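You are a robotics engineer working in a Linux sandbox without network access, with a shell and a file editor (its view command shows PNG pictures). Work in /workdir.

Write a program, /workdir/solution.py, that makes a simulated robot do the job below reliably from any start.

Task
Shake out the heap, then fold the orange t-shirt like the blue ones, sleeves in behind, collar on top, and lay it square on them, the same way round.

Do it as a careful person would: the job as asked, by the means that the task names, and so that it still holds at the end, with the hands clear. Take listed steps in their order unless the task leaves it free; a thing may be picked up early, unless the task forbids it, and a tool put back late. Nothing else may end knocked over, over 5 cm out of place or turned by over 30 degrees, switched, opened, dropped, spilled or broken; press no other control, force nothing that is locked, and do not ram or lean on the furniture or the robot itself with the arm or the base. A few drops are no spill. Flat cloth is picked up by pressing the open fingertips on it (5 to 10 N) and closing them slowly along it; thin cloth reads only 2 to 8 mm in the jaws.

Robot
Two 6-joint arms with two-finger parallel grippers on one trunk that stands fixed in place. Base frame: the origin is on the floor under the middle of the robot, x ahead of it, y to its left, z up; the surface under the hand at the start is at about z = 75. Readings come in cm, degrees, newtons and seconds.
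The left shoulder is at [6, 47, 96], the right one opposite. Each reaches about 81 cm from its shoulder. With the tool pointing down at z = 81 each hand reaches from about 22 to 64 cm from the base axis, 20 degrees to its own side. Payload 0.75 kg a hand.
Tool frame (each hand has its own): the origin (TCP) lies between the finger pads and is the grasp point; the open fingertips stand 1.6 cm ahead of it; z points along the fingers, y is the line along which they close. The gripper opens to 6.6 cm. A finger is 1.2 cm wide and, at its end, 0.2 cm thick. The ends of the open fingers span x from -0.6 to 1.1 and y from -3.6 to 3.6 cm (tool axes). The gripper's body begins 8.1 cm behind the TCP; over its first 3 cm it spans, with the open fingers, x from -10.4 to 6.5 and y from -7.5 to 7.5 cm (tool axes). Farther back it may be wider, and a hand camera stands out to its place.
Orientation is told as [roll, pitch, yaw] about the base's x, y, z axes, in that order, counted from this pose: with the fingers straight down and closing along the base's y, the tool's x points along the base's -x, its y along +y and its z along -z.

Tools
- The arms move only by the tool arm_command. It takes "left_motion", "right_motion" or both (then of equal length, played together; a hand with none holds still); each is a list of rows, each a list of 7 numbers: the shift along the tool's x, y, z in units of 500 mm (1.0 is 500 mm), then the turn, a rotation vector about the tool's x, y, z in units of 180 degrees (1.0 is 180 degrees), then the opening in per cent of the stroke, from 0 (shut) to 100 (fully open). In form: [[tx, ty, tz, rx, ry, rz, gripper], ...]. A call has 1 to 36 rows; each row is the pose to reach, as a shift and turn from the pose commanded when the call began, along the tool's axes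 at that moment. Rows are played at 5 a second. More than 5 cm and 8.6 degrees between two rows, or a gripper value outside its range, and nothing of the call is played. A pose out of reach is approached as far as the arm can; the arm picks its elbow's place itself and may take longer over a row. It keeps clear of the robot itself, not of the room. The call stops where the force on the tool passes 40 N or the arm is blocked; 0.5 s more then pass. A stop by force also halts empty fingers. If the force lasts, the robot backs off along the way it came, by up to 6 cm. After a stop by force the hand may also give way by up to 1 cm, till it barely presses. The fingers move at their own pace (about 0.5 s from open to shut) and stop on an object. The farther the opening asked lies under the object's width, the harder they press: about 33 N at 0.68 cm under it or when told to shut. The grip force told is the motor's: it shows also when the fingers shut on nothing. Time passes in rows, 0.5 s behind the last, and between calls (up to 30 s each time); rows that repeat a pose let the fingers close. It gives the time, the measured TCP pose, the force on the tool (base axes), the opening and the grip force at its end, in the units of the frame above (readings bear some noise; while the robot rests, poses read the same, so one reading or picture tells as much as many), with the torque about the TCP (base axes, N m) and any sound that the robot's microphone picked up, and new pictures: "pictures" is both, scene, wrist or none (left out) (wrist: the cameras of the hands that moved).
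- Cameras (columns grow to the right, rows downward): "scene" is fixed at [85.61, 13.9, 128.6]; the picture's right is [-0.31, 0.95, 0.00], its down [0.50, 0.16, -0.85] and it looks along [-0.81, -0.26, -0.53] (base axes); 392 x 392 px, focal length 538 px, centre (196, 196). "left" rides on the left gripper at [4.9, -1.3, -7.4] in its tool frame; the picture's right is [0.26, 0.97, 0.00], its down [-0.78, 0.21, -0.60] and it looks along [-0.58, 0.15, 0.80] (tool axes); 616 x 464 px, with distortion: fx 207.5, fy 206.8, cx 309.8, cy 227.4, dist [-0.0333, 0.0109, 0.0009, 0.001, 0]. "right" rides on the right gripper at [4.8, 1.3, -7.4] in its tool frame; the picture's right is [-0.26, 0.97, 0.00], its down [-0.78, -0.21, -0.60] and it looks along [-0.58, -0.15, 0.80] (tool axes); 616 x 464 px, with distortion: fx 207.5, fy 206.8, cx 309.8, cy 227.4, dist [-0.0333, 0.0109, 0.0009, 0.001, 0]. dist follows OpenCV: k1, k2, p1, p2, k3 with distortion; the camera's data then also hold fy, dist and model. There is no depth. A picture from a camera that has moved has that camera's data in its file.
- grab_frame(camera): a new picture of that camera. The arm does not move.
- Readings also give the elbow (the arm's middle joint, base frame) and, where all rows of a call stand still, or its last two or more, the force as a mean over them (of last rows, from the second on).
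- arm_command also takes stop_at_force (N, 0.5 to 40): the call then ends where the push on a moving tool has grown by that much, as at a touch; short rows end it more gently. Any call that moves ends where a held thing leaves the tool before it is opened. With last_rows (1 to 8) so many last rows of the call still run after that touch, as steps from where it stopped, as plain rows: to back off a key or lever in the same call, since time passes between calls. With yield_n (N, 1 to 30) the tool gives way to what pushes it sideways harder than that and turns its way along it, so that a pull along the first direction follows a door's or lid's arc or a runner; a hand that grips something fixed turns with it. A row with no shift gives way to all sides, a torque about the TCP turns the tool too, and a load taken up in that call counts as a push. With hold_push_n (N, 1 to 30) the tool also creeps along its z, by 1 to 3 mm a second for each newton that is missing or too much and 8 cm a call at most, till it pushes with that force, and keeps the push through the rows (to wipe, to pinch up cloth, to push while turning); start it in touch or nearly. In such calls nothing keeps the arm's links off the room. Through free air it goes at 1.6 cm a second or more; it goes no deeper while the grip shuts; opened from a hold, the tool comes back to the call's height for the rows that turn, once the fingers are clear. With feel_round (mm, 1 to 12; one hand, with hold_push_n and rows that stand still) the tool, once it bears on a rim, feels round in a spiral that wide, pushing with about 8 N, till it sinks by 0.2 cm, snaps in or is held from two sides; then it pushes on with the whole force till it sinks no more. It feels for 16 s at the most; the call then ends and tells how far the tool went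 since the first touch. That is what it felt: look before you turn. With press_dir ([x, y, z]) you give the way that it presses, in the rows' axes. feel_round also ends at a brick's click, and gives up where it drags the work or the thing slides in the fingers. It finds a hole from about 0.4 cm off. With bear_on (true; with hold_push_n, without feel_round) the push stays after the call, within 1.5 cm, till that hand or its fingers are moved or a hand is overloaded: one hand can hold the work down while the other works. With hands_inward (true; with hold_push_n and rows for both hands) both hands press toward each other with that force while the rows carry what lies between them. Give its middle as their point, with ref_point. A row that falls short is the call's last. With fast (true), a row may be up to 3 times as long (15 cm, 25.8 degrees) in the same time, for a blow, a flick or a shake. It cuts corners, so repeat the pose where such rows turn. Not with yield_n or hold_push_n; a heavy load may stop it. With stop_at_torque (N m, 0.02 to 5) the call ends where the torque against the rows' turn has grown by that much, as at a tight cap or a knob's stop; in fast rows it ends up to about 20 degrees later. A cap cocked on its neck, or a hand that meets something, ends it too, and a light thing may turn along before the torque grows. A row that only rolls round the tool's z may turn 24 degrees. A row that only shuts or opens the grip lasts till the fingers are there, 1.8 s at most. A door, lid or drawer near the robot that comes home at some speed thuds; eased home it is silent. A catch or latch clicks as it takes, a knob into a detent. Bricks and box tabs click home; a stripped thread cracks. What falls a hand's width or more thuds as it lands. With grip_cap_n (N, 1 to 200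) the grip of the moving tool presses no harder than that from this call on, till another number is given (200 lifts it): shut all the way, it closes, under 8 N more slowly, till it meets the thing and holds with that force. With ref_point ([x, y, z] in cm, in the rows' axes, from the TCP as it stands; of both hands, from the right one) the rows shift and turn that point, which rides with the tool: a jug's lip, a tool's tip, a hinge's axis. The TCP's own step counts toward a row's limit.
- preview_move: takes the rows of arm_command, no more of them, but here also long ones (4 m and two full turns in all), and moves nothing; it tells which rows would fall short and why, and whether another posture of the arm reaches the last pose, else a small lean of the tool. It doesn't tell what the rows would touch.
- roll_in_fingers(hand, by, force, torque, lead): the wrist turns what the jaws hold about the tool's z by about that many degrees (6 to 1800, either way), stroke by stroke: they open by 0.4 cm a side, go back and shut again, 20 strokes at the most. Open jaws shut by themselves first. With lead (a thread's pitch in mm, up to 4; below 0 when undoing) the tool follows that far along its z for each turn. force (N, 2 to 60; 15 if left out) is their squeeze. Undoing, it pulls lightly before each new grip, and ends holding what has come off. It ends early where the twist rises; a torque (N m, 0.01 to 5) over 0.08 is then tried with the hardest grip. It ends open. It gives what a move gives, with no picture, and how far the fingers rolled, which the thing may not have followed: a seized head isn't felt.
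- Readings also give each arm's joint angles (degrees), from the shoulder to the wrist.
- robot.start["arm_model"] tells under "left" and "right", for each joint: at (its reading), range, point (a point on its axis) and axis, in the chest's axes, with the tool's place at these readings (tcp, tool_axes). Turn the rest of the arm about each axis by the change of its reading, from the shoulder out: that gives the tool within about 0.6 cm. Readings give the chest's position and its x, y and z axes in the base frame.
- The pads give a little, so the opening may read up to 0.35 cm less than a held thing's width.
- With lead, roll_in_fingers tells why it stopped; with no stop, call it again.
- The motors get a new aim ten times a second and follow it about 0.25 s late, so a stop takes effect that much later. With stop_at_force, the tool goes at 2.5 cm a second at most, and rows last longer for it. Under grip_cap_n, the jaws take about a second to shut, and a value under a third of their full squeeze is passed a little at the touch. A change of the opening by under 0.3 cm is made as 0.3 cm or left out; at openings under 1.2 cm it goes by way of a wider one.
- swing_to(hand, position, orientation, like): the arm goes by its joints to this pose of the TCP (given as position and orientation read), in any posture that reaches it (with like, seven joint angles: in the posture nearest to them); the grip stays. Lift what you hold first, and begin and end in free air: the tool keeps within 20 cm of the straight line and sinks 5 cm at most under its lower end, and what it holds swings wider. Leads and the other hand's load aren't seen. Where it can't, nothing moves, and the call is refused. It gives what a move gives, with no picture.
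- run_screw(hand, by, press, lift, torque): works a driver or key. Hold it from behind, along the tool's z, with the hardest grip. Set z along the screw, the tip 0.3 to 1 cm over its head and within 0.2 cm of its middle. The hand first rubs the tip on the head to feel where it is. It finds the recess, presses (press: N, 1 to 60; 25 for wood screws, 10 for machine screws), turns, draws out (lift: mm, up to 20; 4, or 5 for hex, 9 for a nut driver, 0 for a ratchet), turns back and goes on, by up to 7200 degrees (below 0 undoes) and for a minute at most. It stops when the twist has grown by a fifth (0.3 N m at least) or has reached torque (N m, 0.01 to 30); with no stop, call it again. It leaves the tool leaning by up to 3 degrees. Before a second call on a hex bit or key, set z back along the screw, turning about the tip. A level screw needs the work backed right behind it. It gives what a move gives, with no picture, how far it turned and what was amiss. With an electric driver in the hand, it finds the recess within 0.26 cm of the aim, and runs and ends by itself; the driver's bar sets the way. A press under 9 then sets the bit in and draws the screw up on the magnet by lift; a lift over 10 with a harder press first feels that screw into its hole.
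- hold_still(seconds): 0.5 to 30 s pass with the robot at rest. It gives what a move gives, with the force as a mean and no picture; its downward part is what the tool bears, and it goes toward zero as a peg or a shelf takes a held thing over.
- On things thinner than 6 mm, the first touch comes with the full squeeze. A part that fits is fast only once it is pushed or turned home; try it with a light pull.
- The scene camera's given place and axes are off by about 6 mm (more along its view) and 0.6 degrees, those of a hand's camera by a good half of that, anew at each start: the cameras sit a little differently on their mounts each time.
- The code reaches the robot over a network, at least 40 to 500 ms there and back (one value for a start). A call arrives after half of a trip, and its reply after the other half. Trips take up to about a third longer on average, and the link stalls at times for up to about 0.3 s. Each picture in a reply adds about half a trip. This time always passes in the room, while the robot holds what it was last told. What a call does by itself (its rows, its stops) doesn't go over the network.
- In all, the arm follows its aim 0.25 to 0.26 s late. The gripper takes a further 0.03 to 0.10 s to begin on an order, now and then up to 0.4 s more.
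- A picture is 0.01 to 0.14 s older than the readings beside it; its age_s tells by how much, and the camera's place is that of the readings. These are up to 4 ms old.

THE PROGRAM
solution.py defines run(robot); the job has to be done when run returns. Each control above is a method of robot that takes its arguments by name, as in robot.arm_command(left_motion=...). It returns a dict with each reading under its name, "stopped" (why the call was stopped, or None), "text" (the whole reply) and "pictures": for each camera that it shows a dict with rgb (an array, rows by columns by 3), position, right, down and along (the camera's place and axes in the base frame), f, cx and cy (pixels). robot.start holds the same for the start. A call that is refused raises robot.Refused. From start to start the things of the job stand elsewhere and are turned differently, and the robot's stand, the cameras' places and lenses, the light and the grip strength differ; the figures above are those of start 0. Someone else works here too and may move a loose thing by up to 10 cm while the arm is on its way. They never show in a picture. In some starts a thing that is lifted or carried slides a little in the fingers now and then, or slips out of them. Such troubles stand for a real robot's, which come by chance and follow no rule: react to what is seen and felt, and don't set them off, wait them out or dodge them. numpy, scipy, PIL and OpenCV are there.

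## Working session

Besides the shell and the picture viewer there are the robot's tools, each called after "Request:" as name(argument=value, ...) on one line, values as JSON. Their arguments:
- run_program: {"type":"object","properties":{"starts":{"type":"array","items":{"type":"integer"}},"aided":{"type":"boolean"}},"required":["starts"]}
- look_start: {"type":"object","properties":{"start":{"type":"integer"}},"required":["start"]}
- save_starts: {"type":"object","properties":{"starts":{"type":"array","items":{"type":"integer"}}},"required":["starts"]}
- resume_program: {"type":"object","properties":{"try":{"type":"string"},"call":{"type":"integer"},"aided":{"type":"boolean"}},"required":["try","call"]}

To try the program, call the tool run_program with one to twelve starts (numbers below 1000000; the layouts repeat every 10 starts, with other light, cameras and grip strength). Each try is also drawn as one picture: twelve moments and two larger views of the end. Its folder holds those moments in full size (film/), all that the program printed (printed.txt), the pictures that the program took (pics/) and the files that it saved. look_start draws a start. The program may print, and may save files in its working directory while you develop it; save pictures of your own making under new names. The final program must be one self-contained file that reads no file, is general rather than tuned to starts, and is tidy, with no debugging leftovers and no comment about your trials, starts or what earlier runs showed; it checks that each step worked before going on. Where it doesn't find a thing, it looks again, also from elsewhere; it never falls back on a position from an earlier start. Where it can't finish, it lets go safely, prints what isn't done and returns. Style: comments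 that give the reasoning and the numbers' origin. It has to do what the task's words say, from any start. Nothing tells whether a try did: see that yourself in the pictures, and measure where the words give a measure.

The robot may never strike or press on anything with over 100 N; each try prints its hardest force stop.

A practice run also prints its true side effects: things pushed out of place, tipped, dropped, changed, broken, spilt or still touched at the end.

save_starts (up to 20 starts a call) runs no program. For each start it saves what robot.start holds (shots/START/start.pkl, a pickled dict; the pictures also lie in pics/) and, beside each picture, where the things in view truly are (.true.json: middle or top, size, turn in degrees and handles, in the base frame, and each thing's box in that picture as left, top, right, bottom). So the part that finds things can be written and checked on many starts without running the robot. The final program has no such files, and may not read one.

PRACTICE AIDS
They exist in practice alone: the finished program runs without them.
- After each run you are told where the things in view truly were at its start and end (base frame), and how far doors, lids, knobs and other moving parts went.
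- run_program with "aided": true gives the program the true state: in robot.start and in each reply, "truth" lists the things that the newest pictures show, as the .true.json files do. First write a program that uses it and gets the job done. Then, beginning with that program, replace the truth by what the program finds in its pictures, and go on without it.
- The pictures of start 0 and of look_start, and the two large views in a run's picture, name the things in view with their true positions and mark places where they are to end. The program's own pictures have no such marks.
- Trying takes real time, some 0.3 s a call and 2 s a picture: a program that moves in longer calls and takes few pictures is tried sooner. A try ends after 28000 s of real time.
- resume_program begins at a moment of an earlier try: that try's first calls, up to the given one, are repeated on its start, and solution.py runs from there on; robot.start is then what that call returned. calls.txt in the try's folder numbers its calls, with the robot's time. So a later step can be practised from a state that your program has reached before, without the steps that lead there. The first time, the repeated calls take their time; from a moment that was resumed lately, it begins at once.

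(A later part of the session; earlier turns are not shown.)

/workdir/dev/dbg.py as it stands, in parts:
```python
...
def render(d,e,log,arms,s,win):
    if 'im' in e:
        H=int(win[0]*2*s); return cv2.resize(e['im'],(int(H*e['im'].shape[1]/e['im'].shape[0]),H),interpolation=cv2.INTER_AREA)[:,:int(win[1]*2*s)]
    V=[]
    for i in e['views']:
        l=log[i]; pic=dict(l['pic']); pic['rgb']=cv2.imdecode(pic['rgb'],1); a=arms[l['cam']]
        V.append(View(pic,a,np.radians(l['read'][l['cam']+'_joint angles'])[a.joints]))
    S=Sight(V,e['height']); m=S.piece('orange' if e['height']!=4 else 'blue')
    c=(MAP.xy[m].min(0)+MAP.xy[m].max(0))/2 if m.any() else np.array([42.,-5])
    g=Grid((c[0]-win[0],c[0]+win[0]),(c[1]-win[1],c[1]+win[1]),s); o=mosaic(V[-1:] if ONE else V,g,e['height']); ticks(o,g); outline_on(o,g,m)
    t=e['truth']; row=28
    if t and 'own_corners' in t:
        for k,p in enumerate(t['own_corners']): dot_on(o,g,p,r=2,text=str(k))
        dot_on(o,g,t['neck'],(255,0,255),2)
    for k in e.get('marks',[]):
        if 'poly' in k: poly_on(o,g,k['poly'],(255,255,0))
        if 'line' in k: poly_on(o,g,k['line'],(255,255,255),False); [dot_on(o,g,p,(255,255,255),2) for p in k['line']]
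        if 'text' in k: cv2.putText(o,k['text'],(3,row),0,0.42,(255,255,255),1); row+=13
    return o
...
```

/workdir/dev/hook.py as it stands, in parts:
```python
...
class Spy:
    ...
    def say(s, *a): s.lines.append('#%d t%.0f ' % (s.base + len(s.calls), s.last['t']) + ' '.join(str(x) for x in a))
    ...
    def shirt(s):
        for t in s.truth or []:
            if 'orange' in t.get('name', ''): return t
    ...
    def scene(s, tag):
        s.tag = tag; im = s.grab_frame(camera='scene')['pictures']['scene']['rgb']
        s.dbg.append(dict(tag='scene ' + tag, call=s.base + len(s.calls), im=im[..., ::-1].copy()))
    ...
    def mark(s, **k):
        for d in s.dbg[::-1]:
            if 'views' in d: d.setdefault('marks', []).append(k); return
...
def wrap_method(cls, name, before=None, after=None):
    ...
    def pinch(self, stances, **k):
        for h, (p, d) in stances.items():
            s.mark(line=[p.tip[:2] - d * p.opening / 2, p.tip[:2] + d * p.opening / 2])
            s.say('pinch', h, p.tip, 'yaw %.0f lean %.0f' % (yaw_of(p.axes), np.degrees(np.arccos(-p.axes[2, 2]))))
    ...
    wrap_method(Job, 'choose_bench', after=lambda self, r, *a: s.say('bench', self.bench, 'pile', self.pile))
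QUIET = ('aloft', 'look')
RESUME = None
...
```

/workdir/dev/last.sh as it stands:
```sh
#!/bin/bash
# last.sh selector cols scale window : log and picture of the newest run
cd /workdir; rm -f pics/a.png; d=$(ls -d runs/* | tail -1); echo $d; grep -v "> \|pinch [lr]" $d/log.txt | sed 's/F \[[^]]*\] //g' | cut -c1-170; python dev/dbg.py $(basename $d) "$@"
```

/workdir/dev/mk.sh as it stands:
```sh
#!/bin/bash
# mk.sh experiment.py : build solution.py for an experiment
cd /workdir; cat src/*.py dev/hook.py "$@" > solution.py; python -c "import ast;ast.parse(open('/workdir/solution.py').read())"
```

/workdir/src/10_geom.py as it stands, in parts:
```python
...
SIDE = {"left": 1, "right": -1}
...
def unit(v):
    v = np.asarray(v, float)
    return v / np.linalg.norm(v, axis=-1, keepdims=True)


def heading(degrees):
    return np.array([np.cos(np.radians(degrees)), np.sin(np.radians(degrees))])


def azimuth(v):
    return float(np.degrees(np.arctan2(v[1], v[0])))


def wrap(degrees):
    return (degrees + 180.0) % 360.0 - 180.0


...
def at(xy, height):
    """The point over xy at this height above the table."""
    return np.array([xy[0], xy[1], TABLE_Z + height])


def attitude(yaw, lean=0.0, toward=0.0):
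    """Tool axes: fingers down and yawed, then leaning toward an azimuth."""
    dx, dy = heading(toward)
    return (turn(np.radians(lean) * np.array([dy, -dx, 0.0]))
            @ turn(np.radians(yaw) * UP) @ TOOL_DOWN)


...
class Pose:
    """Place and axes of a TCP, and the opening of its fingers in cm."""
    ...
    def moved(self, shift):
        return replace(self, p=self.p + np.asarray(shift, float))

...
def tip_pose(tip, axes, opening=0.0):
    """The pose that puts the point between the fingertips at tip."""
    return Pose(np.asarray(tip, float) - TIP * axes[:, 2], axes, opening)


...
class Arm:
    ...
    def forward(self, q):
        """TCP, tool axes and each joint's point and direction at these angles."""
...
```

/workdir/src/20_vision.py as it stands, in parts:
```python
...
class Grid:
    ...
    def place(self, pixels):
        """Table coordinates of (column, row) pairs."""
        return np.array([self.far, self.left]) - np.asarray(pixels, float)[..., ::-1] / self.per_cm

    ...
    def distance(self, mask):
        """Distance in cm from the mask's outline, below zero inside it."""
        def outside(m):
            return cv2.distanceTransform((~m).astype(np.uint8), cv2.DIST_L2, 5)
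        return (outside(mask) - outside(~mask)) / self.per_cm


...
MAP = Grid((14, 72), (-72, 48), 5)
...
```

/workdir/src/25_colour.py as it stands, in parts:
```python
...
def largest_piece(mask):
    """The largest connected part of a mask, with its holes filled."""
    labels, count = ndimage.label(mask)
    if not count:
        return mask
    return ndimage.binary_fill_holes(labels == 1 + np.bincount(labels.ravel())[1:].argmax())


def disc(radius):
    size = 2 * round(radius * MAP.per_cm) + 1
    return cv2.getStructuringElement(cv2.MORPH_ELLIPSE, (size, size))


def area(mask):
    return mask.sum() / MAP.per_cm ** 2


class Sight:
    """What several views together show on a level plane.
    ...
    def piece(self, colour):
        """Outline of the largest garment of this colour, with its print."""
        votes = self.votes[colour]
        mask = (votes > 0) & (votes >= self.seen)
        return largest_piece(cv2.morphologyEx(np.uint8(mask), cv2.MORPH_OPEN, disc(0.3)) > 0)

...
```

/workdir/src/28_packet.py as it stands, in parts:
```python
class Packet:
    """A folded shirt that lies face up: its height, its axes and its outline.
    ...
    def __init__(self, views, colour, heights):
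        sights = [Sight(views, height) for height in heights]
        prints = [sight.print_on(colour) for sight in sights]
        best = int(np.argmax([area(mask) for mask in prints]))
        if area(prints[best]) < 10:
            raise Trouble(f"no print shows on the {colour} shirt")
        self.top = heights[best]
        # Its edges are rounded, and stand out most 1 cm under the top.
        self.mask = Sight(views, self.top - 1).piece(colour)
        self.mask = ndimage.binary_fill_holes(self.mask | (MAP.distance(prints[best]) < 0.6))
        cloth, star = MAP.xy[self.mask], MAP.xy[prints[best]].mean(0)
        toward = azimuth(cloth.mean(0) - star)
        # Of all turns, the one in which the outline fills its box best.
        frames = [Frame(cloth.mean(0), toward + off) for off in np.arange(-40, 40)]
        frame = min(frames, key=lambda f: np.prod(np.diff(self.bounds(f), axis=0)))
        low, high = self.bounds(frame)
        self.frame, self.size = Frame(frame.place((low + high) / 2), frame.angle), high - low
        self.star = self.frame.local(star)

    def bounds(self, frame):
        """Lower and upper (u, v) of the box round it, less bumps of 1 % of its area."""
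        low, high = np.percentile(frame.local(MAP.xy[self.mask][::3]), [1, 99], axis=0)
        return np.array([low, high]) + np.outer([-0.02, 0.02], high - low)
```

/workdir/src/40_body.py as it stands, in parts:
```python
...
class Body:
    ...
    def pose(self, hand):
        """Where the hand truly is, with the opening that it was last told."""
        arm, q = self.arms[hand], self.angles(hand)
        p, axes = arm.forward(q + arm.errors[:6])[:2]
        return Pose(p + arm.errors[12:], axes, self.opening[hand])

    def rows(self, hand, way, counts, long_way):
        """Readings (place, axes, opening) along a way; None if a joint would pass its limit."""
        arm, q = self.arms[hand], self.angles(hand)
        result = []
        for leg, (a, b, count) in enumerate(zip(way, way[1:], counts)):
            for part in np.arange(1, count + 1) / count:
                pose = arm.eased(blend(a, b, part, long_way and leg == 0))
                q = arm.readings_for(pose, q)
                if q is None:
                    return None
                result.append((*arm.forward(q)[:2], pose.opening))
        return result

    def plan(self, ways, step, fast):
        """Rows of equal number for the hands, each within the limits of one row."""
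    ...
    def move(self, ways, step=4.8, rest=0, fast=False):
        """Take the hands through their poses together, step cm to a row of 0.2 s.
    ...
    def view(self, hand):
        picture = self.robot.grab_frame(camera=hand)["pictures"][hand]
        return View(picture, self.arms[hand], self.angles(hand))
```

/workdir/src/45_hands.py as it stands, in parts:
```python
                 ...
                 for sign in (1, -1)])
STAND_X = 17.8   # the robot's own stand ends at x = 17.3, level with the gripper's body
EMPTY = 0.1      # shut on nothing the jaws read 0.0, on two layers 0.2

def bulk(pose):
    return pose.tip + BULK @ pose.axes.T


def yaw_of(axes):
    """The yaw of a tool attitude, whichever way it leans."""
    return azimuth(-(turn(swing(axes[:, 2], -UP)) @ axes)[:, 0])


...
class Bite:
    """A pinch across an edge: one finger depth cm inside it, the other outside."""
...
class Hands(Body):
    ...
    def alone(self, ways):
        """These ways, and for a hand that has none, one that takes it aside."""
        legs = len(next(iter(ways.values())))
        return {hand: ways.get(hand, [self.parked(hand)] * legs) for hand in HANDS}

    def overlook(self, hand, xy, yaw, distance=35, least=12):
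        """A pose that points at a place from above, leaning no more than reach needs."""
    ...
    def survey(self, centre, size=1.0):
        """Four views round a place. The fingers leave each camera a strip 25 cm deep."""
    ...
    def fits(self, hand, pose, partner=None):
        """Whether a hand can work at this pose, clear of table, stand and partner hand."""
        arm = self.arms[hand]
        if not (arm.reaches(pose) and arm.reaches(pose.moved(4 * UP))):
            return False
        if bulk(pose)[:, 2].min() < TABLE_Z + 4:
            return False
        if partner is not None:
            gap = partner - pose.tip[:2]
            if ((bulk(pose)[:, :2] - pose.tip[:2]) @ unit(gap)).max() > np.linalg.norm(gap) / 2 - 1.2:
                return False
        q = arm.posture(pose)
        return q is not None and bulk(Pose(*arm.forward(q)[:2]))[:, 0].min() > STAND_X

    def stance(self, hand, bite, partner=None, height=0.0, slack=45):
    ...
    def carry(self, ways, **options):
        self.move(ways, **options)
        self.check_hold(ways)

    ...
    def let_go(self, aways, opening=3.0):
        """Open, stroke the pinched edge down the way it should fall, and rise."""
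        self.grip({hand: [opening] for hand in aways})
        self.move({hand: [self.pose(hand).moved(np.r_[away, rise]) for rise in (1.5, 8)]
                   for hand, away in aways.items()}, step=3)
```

View /workdir/pics/a.png

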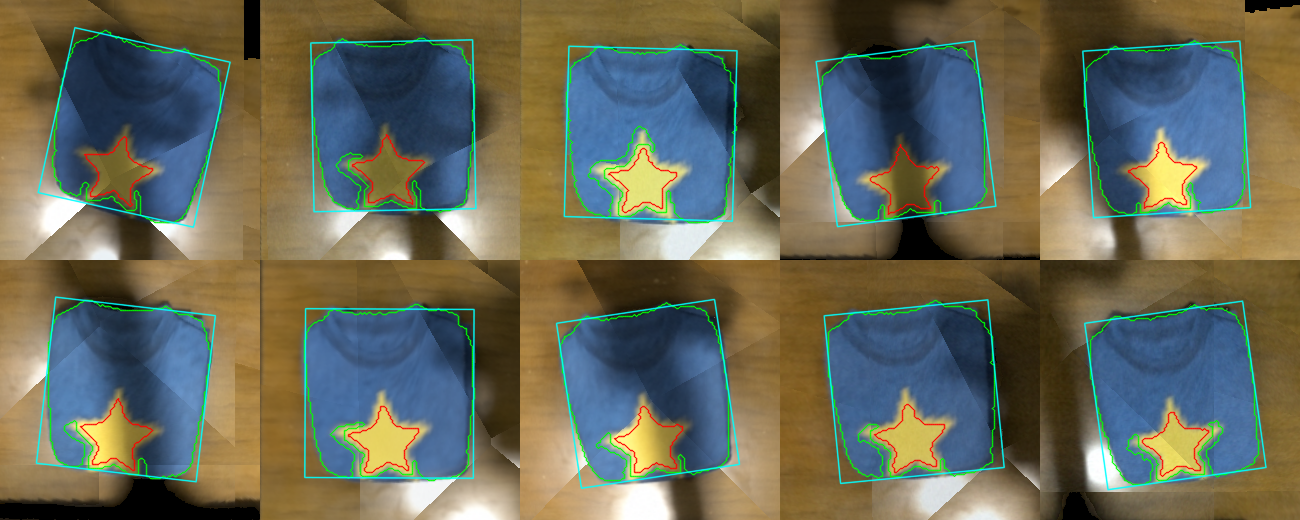

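```bash
cd /workdir && python - <<'E'
p='/workdir/src/28_packet.py'; s=open(p).read()
s=s.replace('''        self.mask = Sight(views, self.top - 1).piece(colour)
        self.mask = ndimage.binary_fill_holes(self.mask | (MAP.distance(prints[best]) < 0.6))
''','''        both = np.uint8(Sight(views, self.top - 1).piece(colour) | prints[best])
        self.mask = largest_piece(cv2.morphologyEx(both, cv2.MORPH_CLOSE, disc(1.4)) > 0)
''')
open(p,'w').write(s)
p='/workdir/src/45_hands.py'; s=open(p).read()
s=s.replace('''        return q is not None and bulk(Pose(*arm.forward(q)[:2]))[:, 0].min() > STAND_X
''','''        if q is None:
            return False
        # The robot guards its stand by its own readings.
        x, _, z = bulk(Pose(*arm.forward(q)[:2])).T
        return not ((x < STAND_X) & (z < STAND_Z)).any()
''')
s=s.replace('''STAND_X = 17.8   # the robot's own stand ends at x = 17.3, level with the gripper's body
''','''STAND_X, STAND_Z = 17.8, 86.5   # the robot's stand ends at x = 17.3 and z = 83.3
''')
open(p,'w').write(s)
E
cat >> src/50_job.py <<'E'

    # ------------------------------------------------------------ onto the pile

    @property
    def pile_hand(self):
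        return "right" if self.pile[1] < self.bench[1] else "left"

    def pile_views(self):
        hands, hand = self.hands, self.pile_hand
        views = []
        for yaw in (105, 15, -75):
            hands.move(hands.alone({hand: [hands.overlook(hand, self.pile, -SIDE[hand] * yaw, 36, 0)]}), rest=1)
            views.append(hands.view(hand))
        return views

    def lay_on_pile(self, packet, pile, base=0.0):
        """Lift the packet by the middle of its fold, where both halves hang from, and lay it on."""
        hands, hand, frame = self.hands, self.pile_hand, packet.frame
        fold = frame.place((-packet.size[0] / 2, 0))
        stance = hands.stance(hand, Bite(fold, frame.angle, 3.6, 5.4), height=base, slack=0)
        held = hands.pinch({hand: stance}, clearance=5, alone=True)[hand]
        high = pile.top + 22
        hands.carry({hand: [tip_pose(at(fold + along * frame.u, height), held.axes)
                            for along, height in ((5, base + 10), (11, high))]}, step=3)
        axes = attitude(yaw_of(held.axes) + pile.frame.angle - frame.angle)
        end = -pile.size[0] / 2 + 2.5

        def over(u, height):
            return tip_pose(at(pile.frame.place((u, 0)), height), axes)

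        hands.carry({hand: [over(end + 16, high)]}, step=3, rest=3)
        hands.carry({hand: [over(end + along, pile.top + height) for along, height in
                            ((16, 17), (11, 13.5), (3.5, 7.5), (0, 3))]}, step=2.5, rest=1)
        hands.let_go({hand: -0.5 * pile.frame.u}, 4.0)
E
cat >> dev/hook.py <<'E'
def packet_note(self, r, views, colour, heights):
    s = SPY
    del s.dbg[len(s.dbg) - len(heights) - 1:-1]
    s.dbg[-1]['colour'] = colour; s.dbg[-1]['tag'] = 'packet ' + colour
    s.mark(poly=self.frame.place(self.size / 2 * [[1, 1], [1, -1], [-1, -1], [-1, 1]]), text='%.1fx%.1f top %.1f' % (*self.size, self.top))
    s.say('packet', colour, self.frame.origin, 'angle %.0f' % wrap(self.frame.angle), 'size', self.size, 'top', self.top, 'star', self.star)
wrap_method(Packet, '__init__', after=packet_note)
E
sed -i "s/m=S.piece('orange' if e\['height'\]!=4 else 'blue')/m=S.piece(e.get('colour','orange'))/" dev/dbg.py
sed -i "s/QUIET = ('aloft', 'look')/QUIET = ('aloft', 'look', 'pile_hand')/" dev/hook.py
cat > dev/y4.py <<'E'
RESUME=('026_start11',149)
def experiment(s,job):
    pile=Packet(job.pile_views(),'blue',np.arange(2,8,0.5)); job.pile=pile.frame.origin
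    P=Packet(job.hands.survey(job.bench-[10,0],0.5),'orange',np.arange(1,5,0.5))
    wrap_method(Hands,'carry',after=lambda *a,**k:s.scene('carry'))
    job.lay_on_pile(P,pile)
    Q=Packet(job.pile_views(),'orange',np.arange(4,10,0.5)); s.mark(poly=pile.frame.place(pile.size/2*[[1,1],[1,-1],[-1,-1],[-1,1]])); s.say(Q.bounds(pile.frame).ravel())
    s.scene('end')
E
dev/mk.sh dev/y4.py
```

```text
(no output)
```

Request:
resume_program(try="026_start11", call=149, aided=true)

```text
start 11: the program ran to its end; ended at 345 s after 32 calls; force stops 0; side effects: none; picture: runs/027_start11/film.png
truly, at the start (base frame, cm): orange t-shirt middle [41.1, -3.7, 77.1], its own corners (two of the hem, then the upper outer ends) [[35.8, -12.2, 75.2], [40.7, -10.2, 77.1], [51.2, -10.7, 75.3], [36.5, 5.1, 75.1]], the middle of its top edge [50.1, -5.7, 75.8], 27% lying open; folded blue t-shirt middle [42.7, -41.8, 78.0], turned -88.0 degrees; folded blue t-shirt middle [42.5, -42.6, 76.0], turned -91.0 degrees; test button middle [65.0, 12.0, 77.0], slid to -0.0 (shut 0.0, open 0.3); screwdriver middle [59.2, 26.3, 75.8], turned -70.0 degrees; battery tester middle [69.0, 12.0, 76.5], turned -90.0 degrees
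truly, at the end (base frame, cm): orange t-shirt middle [44.8, -41.3, 80.7], its own corners (two of the hem, then the upper outer ends) [[50.0, -40.1, 80.1], [45.7, -45.5, 79.2], [49.4, -38.1, 80.0], [51.6, -36.4, 76.7]], the middle of its top edge [52.4, -43.0, 77.4], 28% lying open; folded blue t-shirt middle [42.7, -41.8, 78.0], turned -88.0 degrees; folded blue t-shirt middle [42.5, -42.6, 76.0], turned -91.0 degrees
truly, parts that move: test button slides from 0 (shut) to 3 (open) mm: -0 at the start, -0 to -0 on the way, -0 at the end; green box lid turns from 0 (shut) to 115 (open) degrees: -0 at the start, -0 to -0 on the way, -0 at the end
real 99 s, robot 342 s, 32 calls, 14 pictures
```

```bash
cd /workdir; dev/last.sh "D[1:]" 3 12 "(14,16)"
```

```text
runs/027_start11
#155 t289 packet blue [ 42.8 -41.3] angle -2 size [16.6 16.2] top 3.5 star [-5.   0.2]
#161 t299 packet orange [29.7 -1.5] angle 178 size [17.6 18.1] top 2.0 star [-2.7  0.1]
#166 t312 pinched | r tip [36.2 -2.6 76.1] w 0.40
#172 t325 let go | r tip [ 37.6 -41.3  81.8] w 0.38
#180 t342 packet orange [ 44.9 -40.4] angle 0 size [16.9 15. ] top 7.5 star [-3.5 -1. ]
#180 t342 [-6.2 -6.5 10.7  8.6]
6
```

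View /workdir/pics/a.png

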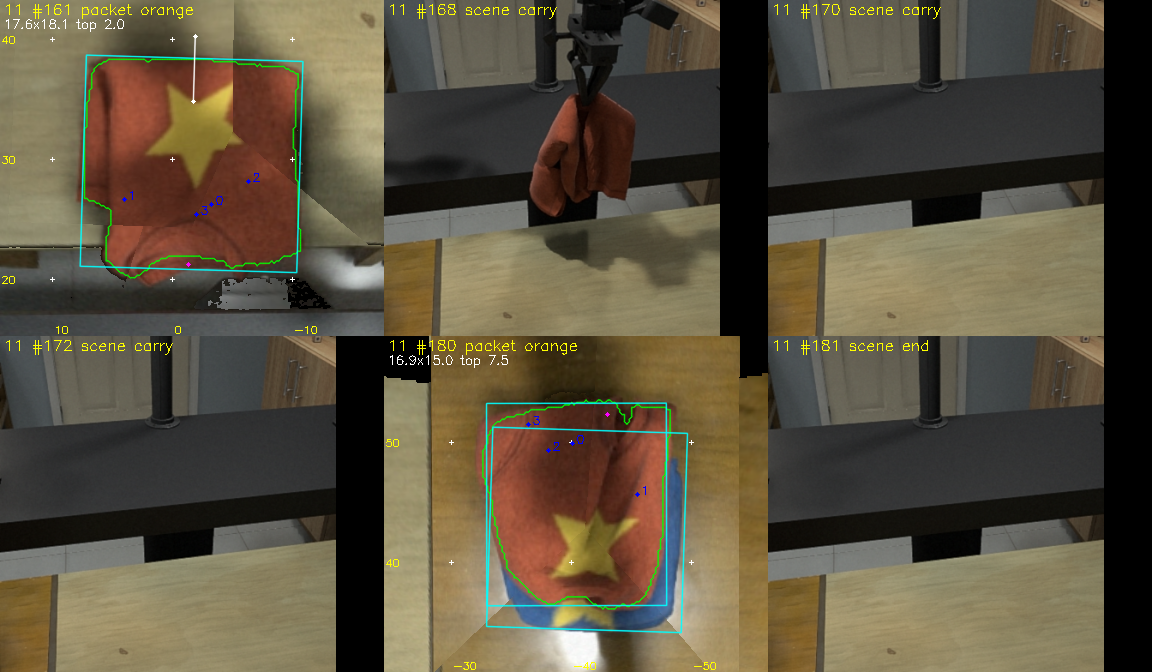

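```bash
cd /workdir && python -c "
import cv2
im=cv2.imread('runs/027_start11/film.png'); print(im.shape); h=im.shape[0]
cv2.imwrite('pics/a.png',im)"
```

```text
(1000, 1280, 3)
```

View /workdir/pics/a.png

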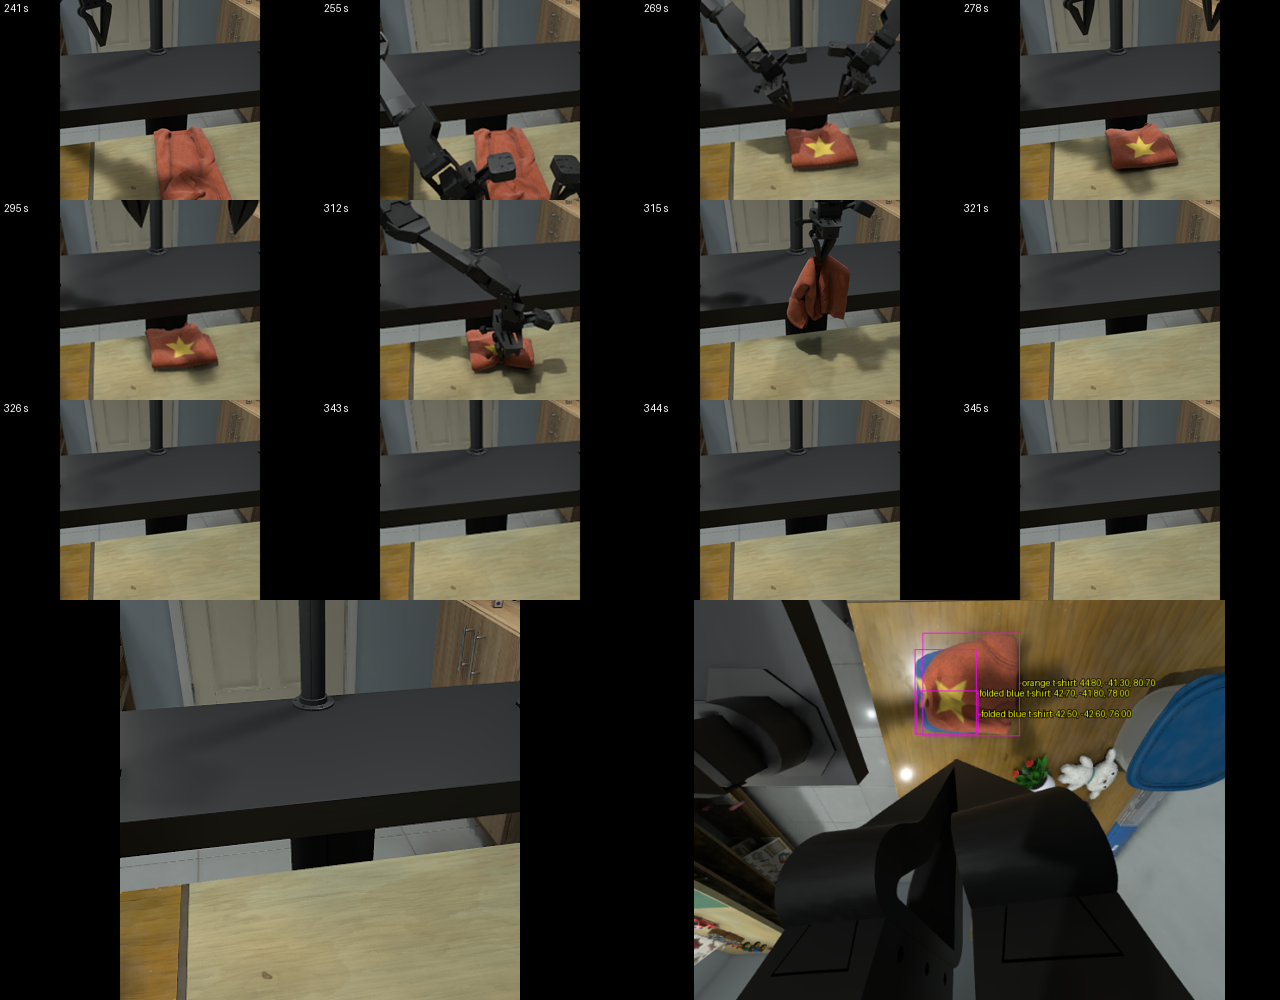

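```bash
cd /workdir && cat > dev/carry.py <<'E'
def watch(s,job,target,tag,move=True):
    h=job.hands
    if move:
        tip=at((target[0]+2,max(target[1]+30,-14)),20); d=np.array(target)-tip; d[2]+=4
        lean=np.degrees(np.arccos(-unit(d)[2])); h.move({'left':[tip_pose(tip,attitude(azimuth(d)+180,lean,azimuth(d)))]})
    s.tag=tag; im=h.view('left').rgb
    s.dbg.append(dict(tag=tag,call=s.base+len(s.calls),im=im[:200,200:430,::-1][::-1,::-1].copy()))
def side(s,job,tag,pile):
    h=job.hands; tip=at(pile+[0,30],16); h.move({'left':[tip_pose(tip,attitude(-90,72,-90))]})
    s.tag=tag; im=h.view('left').rgb
    s.dbg.append(dict(tag=tag,call=s.base+len(s.calls),im=im[:200,200:430,::-1].copy()))
def prepare(s,job,centre):
    pile=Packet(job.pile_views(),'blue',np.arange(3,4.6,0.5)); job.pile=pile.frame.origin; s.dbg.pop()
    P=Packet(job.hands.survey(centre,0.5),'orange',np.arange(1,4,0.5)); return P,pile
def judge(s,job,pile):
    V=job.pile_views(); Q=Packet(V,'orange',np.arange(5,9,0.5)); s.mark(poly=pile.frame.place(pile.size/2*[[1,1],[1,-1],[-1,-1],[-1,1]]))
    s.say('edges',(Q.bounds(pile.frame)-np.outer([-.5,.5],pile.size)).ravel(),'fill %.2f'%(area(Q.mask)/Q.size.prod()),'top_z',s.shirt()['top_z'])
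def hang_lay(s,job,P,pile,uv,rel,depth,opening,length,short,jiggle=0,lean=0):
    hands,hand,F=job.hands,'right',P.frame
    p=F.place(P.size/2*uv); d=heading(F.angle+rel)
    held=hands.pinch({hand:hands.stance(hand,Bite(p,F.angle+rel,depth,opening),slack=0)},clearance=5,alone=True)[hand]
    high=pile.top+length+5
    hands.carry({hand:[tip_pose(at(p+a*d,z),held.axes) for a,z in ((5,10),(0.6*length,high))]},step=3); s.scene('hang')
    yaw=yaw_of(held.axes)+pile.frame.angle-F.angle; d=heading(pile.frame.angle+rel); q=pile.frame.place(pile.size/2*uv)+short*d
    over=lambda a,z,l=0:tip_pose(at(q+a*d,z),attitude(yaw,l,azimuth(d)))
    hands.carry({hand:[over(length,high)]},step=3,rest=3)
    hands.carry({hand:[over(k*length,pile.top+2+z*(length-2),l*lean) for k,z,l in ((1,1,0),(.7,.75,.5))]},step=2.5); side(s,job,'half down',job.pile)
    hands.carry({hand:[over(k*length,pile.top+2.5+z*(length-2),l*lean) for k,z,l in ((.22,.3,1),(0,0,1))]},step=2.5,rest=1); side(s,job,'down',job.pile)
    if jiggle:
        c=hands.pose(hand); hands.carry({hand:[c.moved(np.r_[k*jiggle*d,0]) for k in (1,-1,1,-1,0)]},step=4.8)
    hands.let_go({hand:-0.5*d},4.5); side(s,job,'free',job.pile)
E
cat > dev/y5.py <<'E'
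RESUME=('026_start11',149)
def experiment(s,job):
    P,pile=prepare(s,job,job.bench-[10,0])
    hang_lay(s,job,P,pile,np.array([-.93,-.93]),43,4.8,6.4,22,1.5)
    judge(s,job,pile)
E
dev/mk.sh dev/carry.py dev/y5.py
```

```text
(no output)
```

Request:
resume_program(try="026_start11", call=149, aided=true)

```text
start 11: the program ran to its end; ended at 348 s after 36 calls; force stops 0; side effects: none; picture: runs/028_start11/film.png
truly, at the start (base frame, cm): orange t-shirt middle [41.1, -3.7, 77.1], its own corners (two of the hem, then the upper outer ends) [[35.8, -12.2, 75.2], [40.7, -10.2, 77.1], [51.2, -10.7, 75.3], [36.5, 5.1, 75.1]], the middle of its top edge [50.1, -5.7, 75.8], 27% lying open; folded blue t-shirt middle [42.7, -41.8, 78.0], turned -88.0 degrees; folded blue t-shirt middle [42.5, -42.6, 76.0], turned -91.0 degrees; test button middle [65.0, 12.0, 77.0], slid to -0.0 (shut 0.0, open 0.3); screwdriver middle [59.2, 26.3, 75.8], turned -70.0 degrees; battery tester middle [69.0, 12.0, 76.5], turned -90.0 degrees
truly, at the end (base frame, cm): orange t-shirt middle [42.4, -40.5, 80.0], its own corners (two of the hem, then the upper outer ends) [[46.5, -31.8, 77.4], [45.0, -45.2, 80.2], [43.6, -37.5, 79.7], [53.7, -30.1, 75.4]], the middle of its top edge [49.9, -40.2, 79.9], 34% lying open; folded blue t-shirt middle [42.7, -41.8, 78.0], turned -88.0 degrees; folded blue t-shirt middle [42.5, -42.6, 76.0], turned -91.0 degrees
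truly, parts that move: test button slides from 0 (shut) to 3 (open) mm: -0 at the start, -0 to -0 on the way, -0 at the end
real 132 s, robot 348 s, 36 calls, 14 pictures
```

```bash
cd /workdir && dev/last.sh "D[1:]" 5 10 "(14,15)"; sed -i 's/np.array(\[-.93,-.93\]),43,4.8,6.4,22,1.5)/np.array([-1,0]),0,5.2,6.5,15,1.0)/' dev/y5.py; dev/mk.sh dev/carry.py dev/y5.py; cp pics/a.png pics/b.png
```

```text
runs/028_start11
#155 t289 packet blue [ 42.7 -41.4] angle 1 size [16.8 16.3] top 3.0 star [-5.   0.6]
#161 t298 packet orange [29.7 -1.6] angle -180 size [17.7 17.9] top 2.0 star [-2.7  0.2]
#166 t310 pinched | r tip [35.5  4.2 76.2] w 0.77
#175 t330 let go | r tip [ 36.8 -47.7  81. ] w 0.72
#185 t348 packet orange [ 42.9 -40. ] angle 89 size [18.6 18. ] top 6.5 star [-2.4  2.1]
#185 t348 edges [-0.6  0.4  1.2  2.2] fill 0.82 top_z 83.2
5
```

Request:
resume_program(try="026_start11", call=149, aided=true)

```text
start 11: the program ran to its end; ended at 348 s after 36 calls; force stops 0; side effects: none; picture: runs/029_start11/film.png
truly, at the start (base frame, cm): orange t-shirt middle [41.1, -3.7, 77.1], its own corners (two of the hem, then the upper outer ends) [[35.8, -12.2, 75.2], [40.7, -10.2, 77.1], [51.2, -10.7, 75.3], [36.5, 5.1, 75.1]], the middle of its top edge [50.1, -5.7, 75.8], 27% lying open; folded blue t-shirt middle [42.7, -41.8, 78.0], turned -88.0 degrees; folded blue t-shirt middle [42.5, -42.6, 76.0], turned -91.0 degrees; test button middle [65.0, 12.0, 77.0], slid to -0.0 (shut 0.0, open 0.3); screwdriver middle [59.2, 26.3, 75.8], turned -70.0 degrees; battery tester middle [69.0, 12.0, 76.5], turned -90.0 degrees
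truly, at the end (base frame, cm): orange t-shirt middle [42.4, -41.0, 80.6], its own corners (two of the hem, then the upper outer ends) [[48.8, -39.6, 79.2], [45.6, -47.6, 79.7], [46.8, -38.6, 81.1], [50.4, -34.0, 76.5]], the middle of its top edge [51.6, -43.0, 81.0], 29% lying open; folded blue t-shirt middle [42.7, -41.8, 78.0], turned -88.0 degrees; folded blue t-shirt middle [42.5, -42.6, 76.0], turned -91.0 degrees
truly, parts that move: test button slides from 0 (shut) to 3 (open) mm: -0 at the start, -0 to -0 on the way, -0 at the end
real 143 s, robot 347 s, 36 calls, 14 pictures
```

```bash
cd /workdir && dev/last.sh "D[1:]" 5 10 "(14,15)"; python dev/dbg.py 028,029 "D[1:]" 5 10 "(14,15)"
```

```text
runs/029_start11
#155 t289 packet blue [ 42.7 -41.4] angle 1 size [16.8 16.3] top 3.0 star [-5.   0.6]
#161 t298 packet orange [29.8 -1.5] angle -178 size [17.6 18. ] top 2.0 star [-2.6  0.3]
#166 t310 pinched | r tip [34.9 -2.1 75.9] w 0.62
#175 t328 let go | r tip [ 35.7 -41.4  81. ] w 0.60
#185 t347 packet orange [ 42.6 -40.4] angle 5 size [17.  16.8] top 7.0 star [-3.9 -0.2]
#185 t347 edges [-0.2  0.9  0.1  1.5] fill 0.87 top_z 84.0
5
10
```

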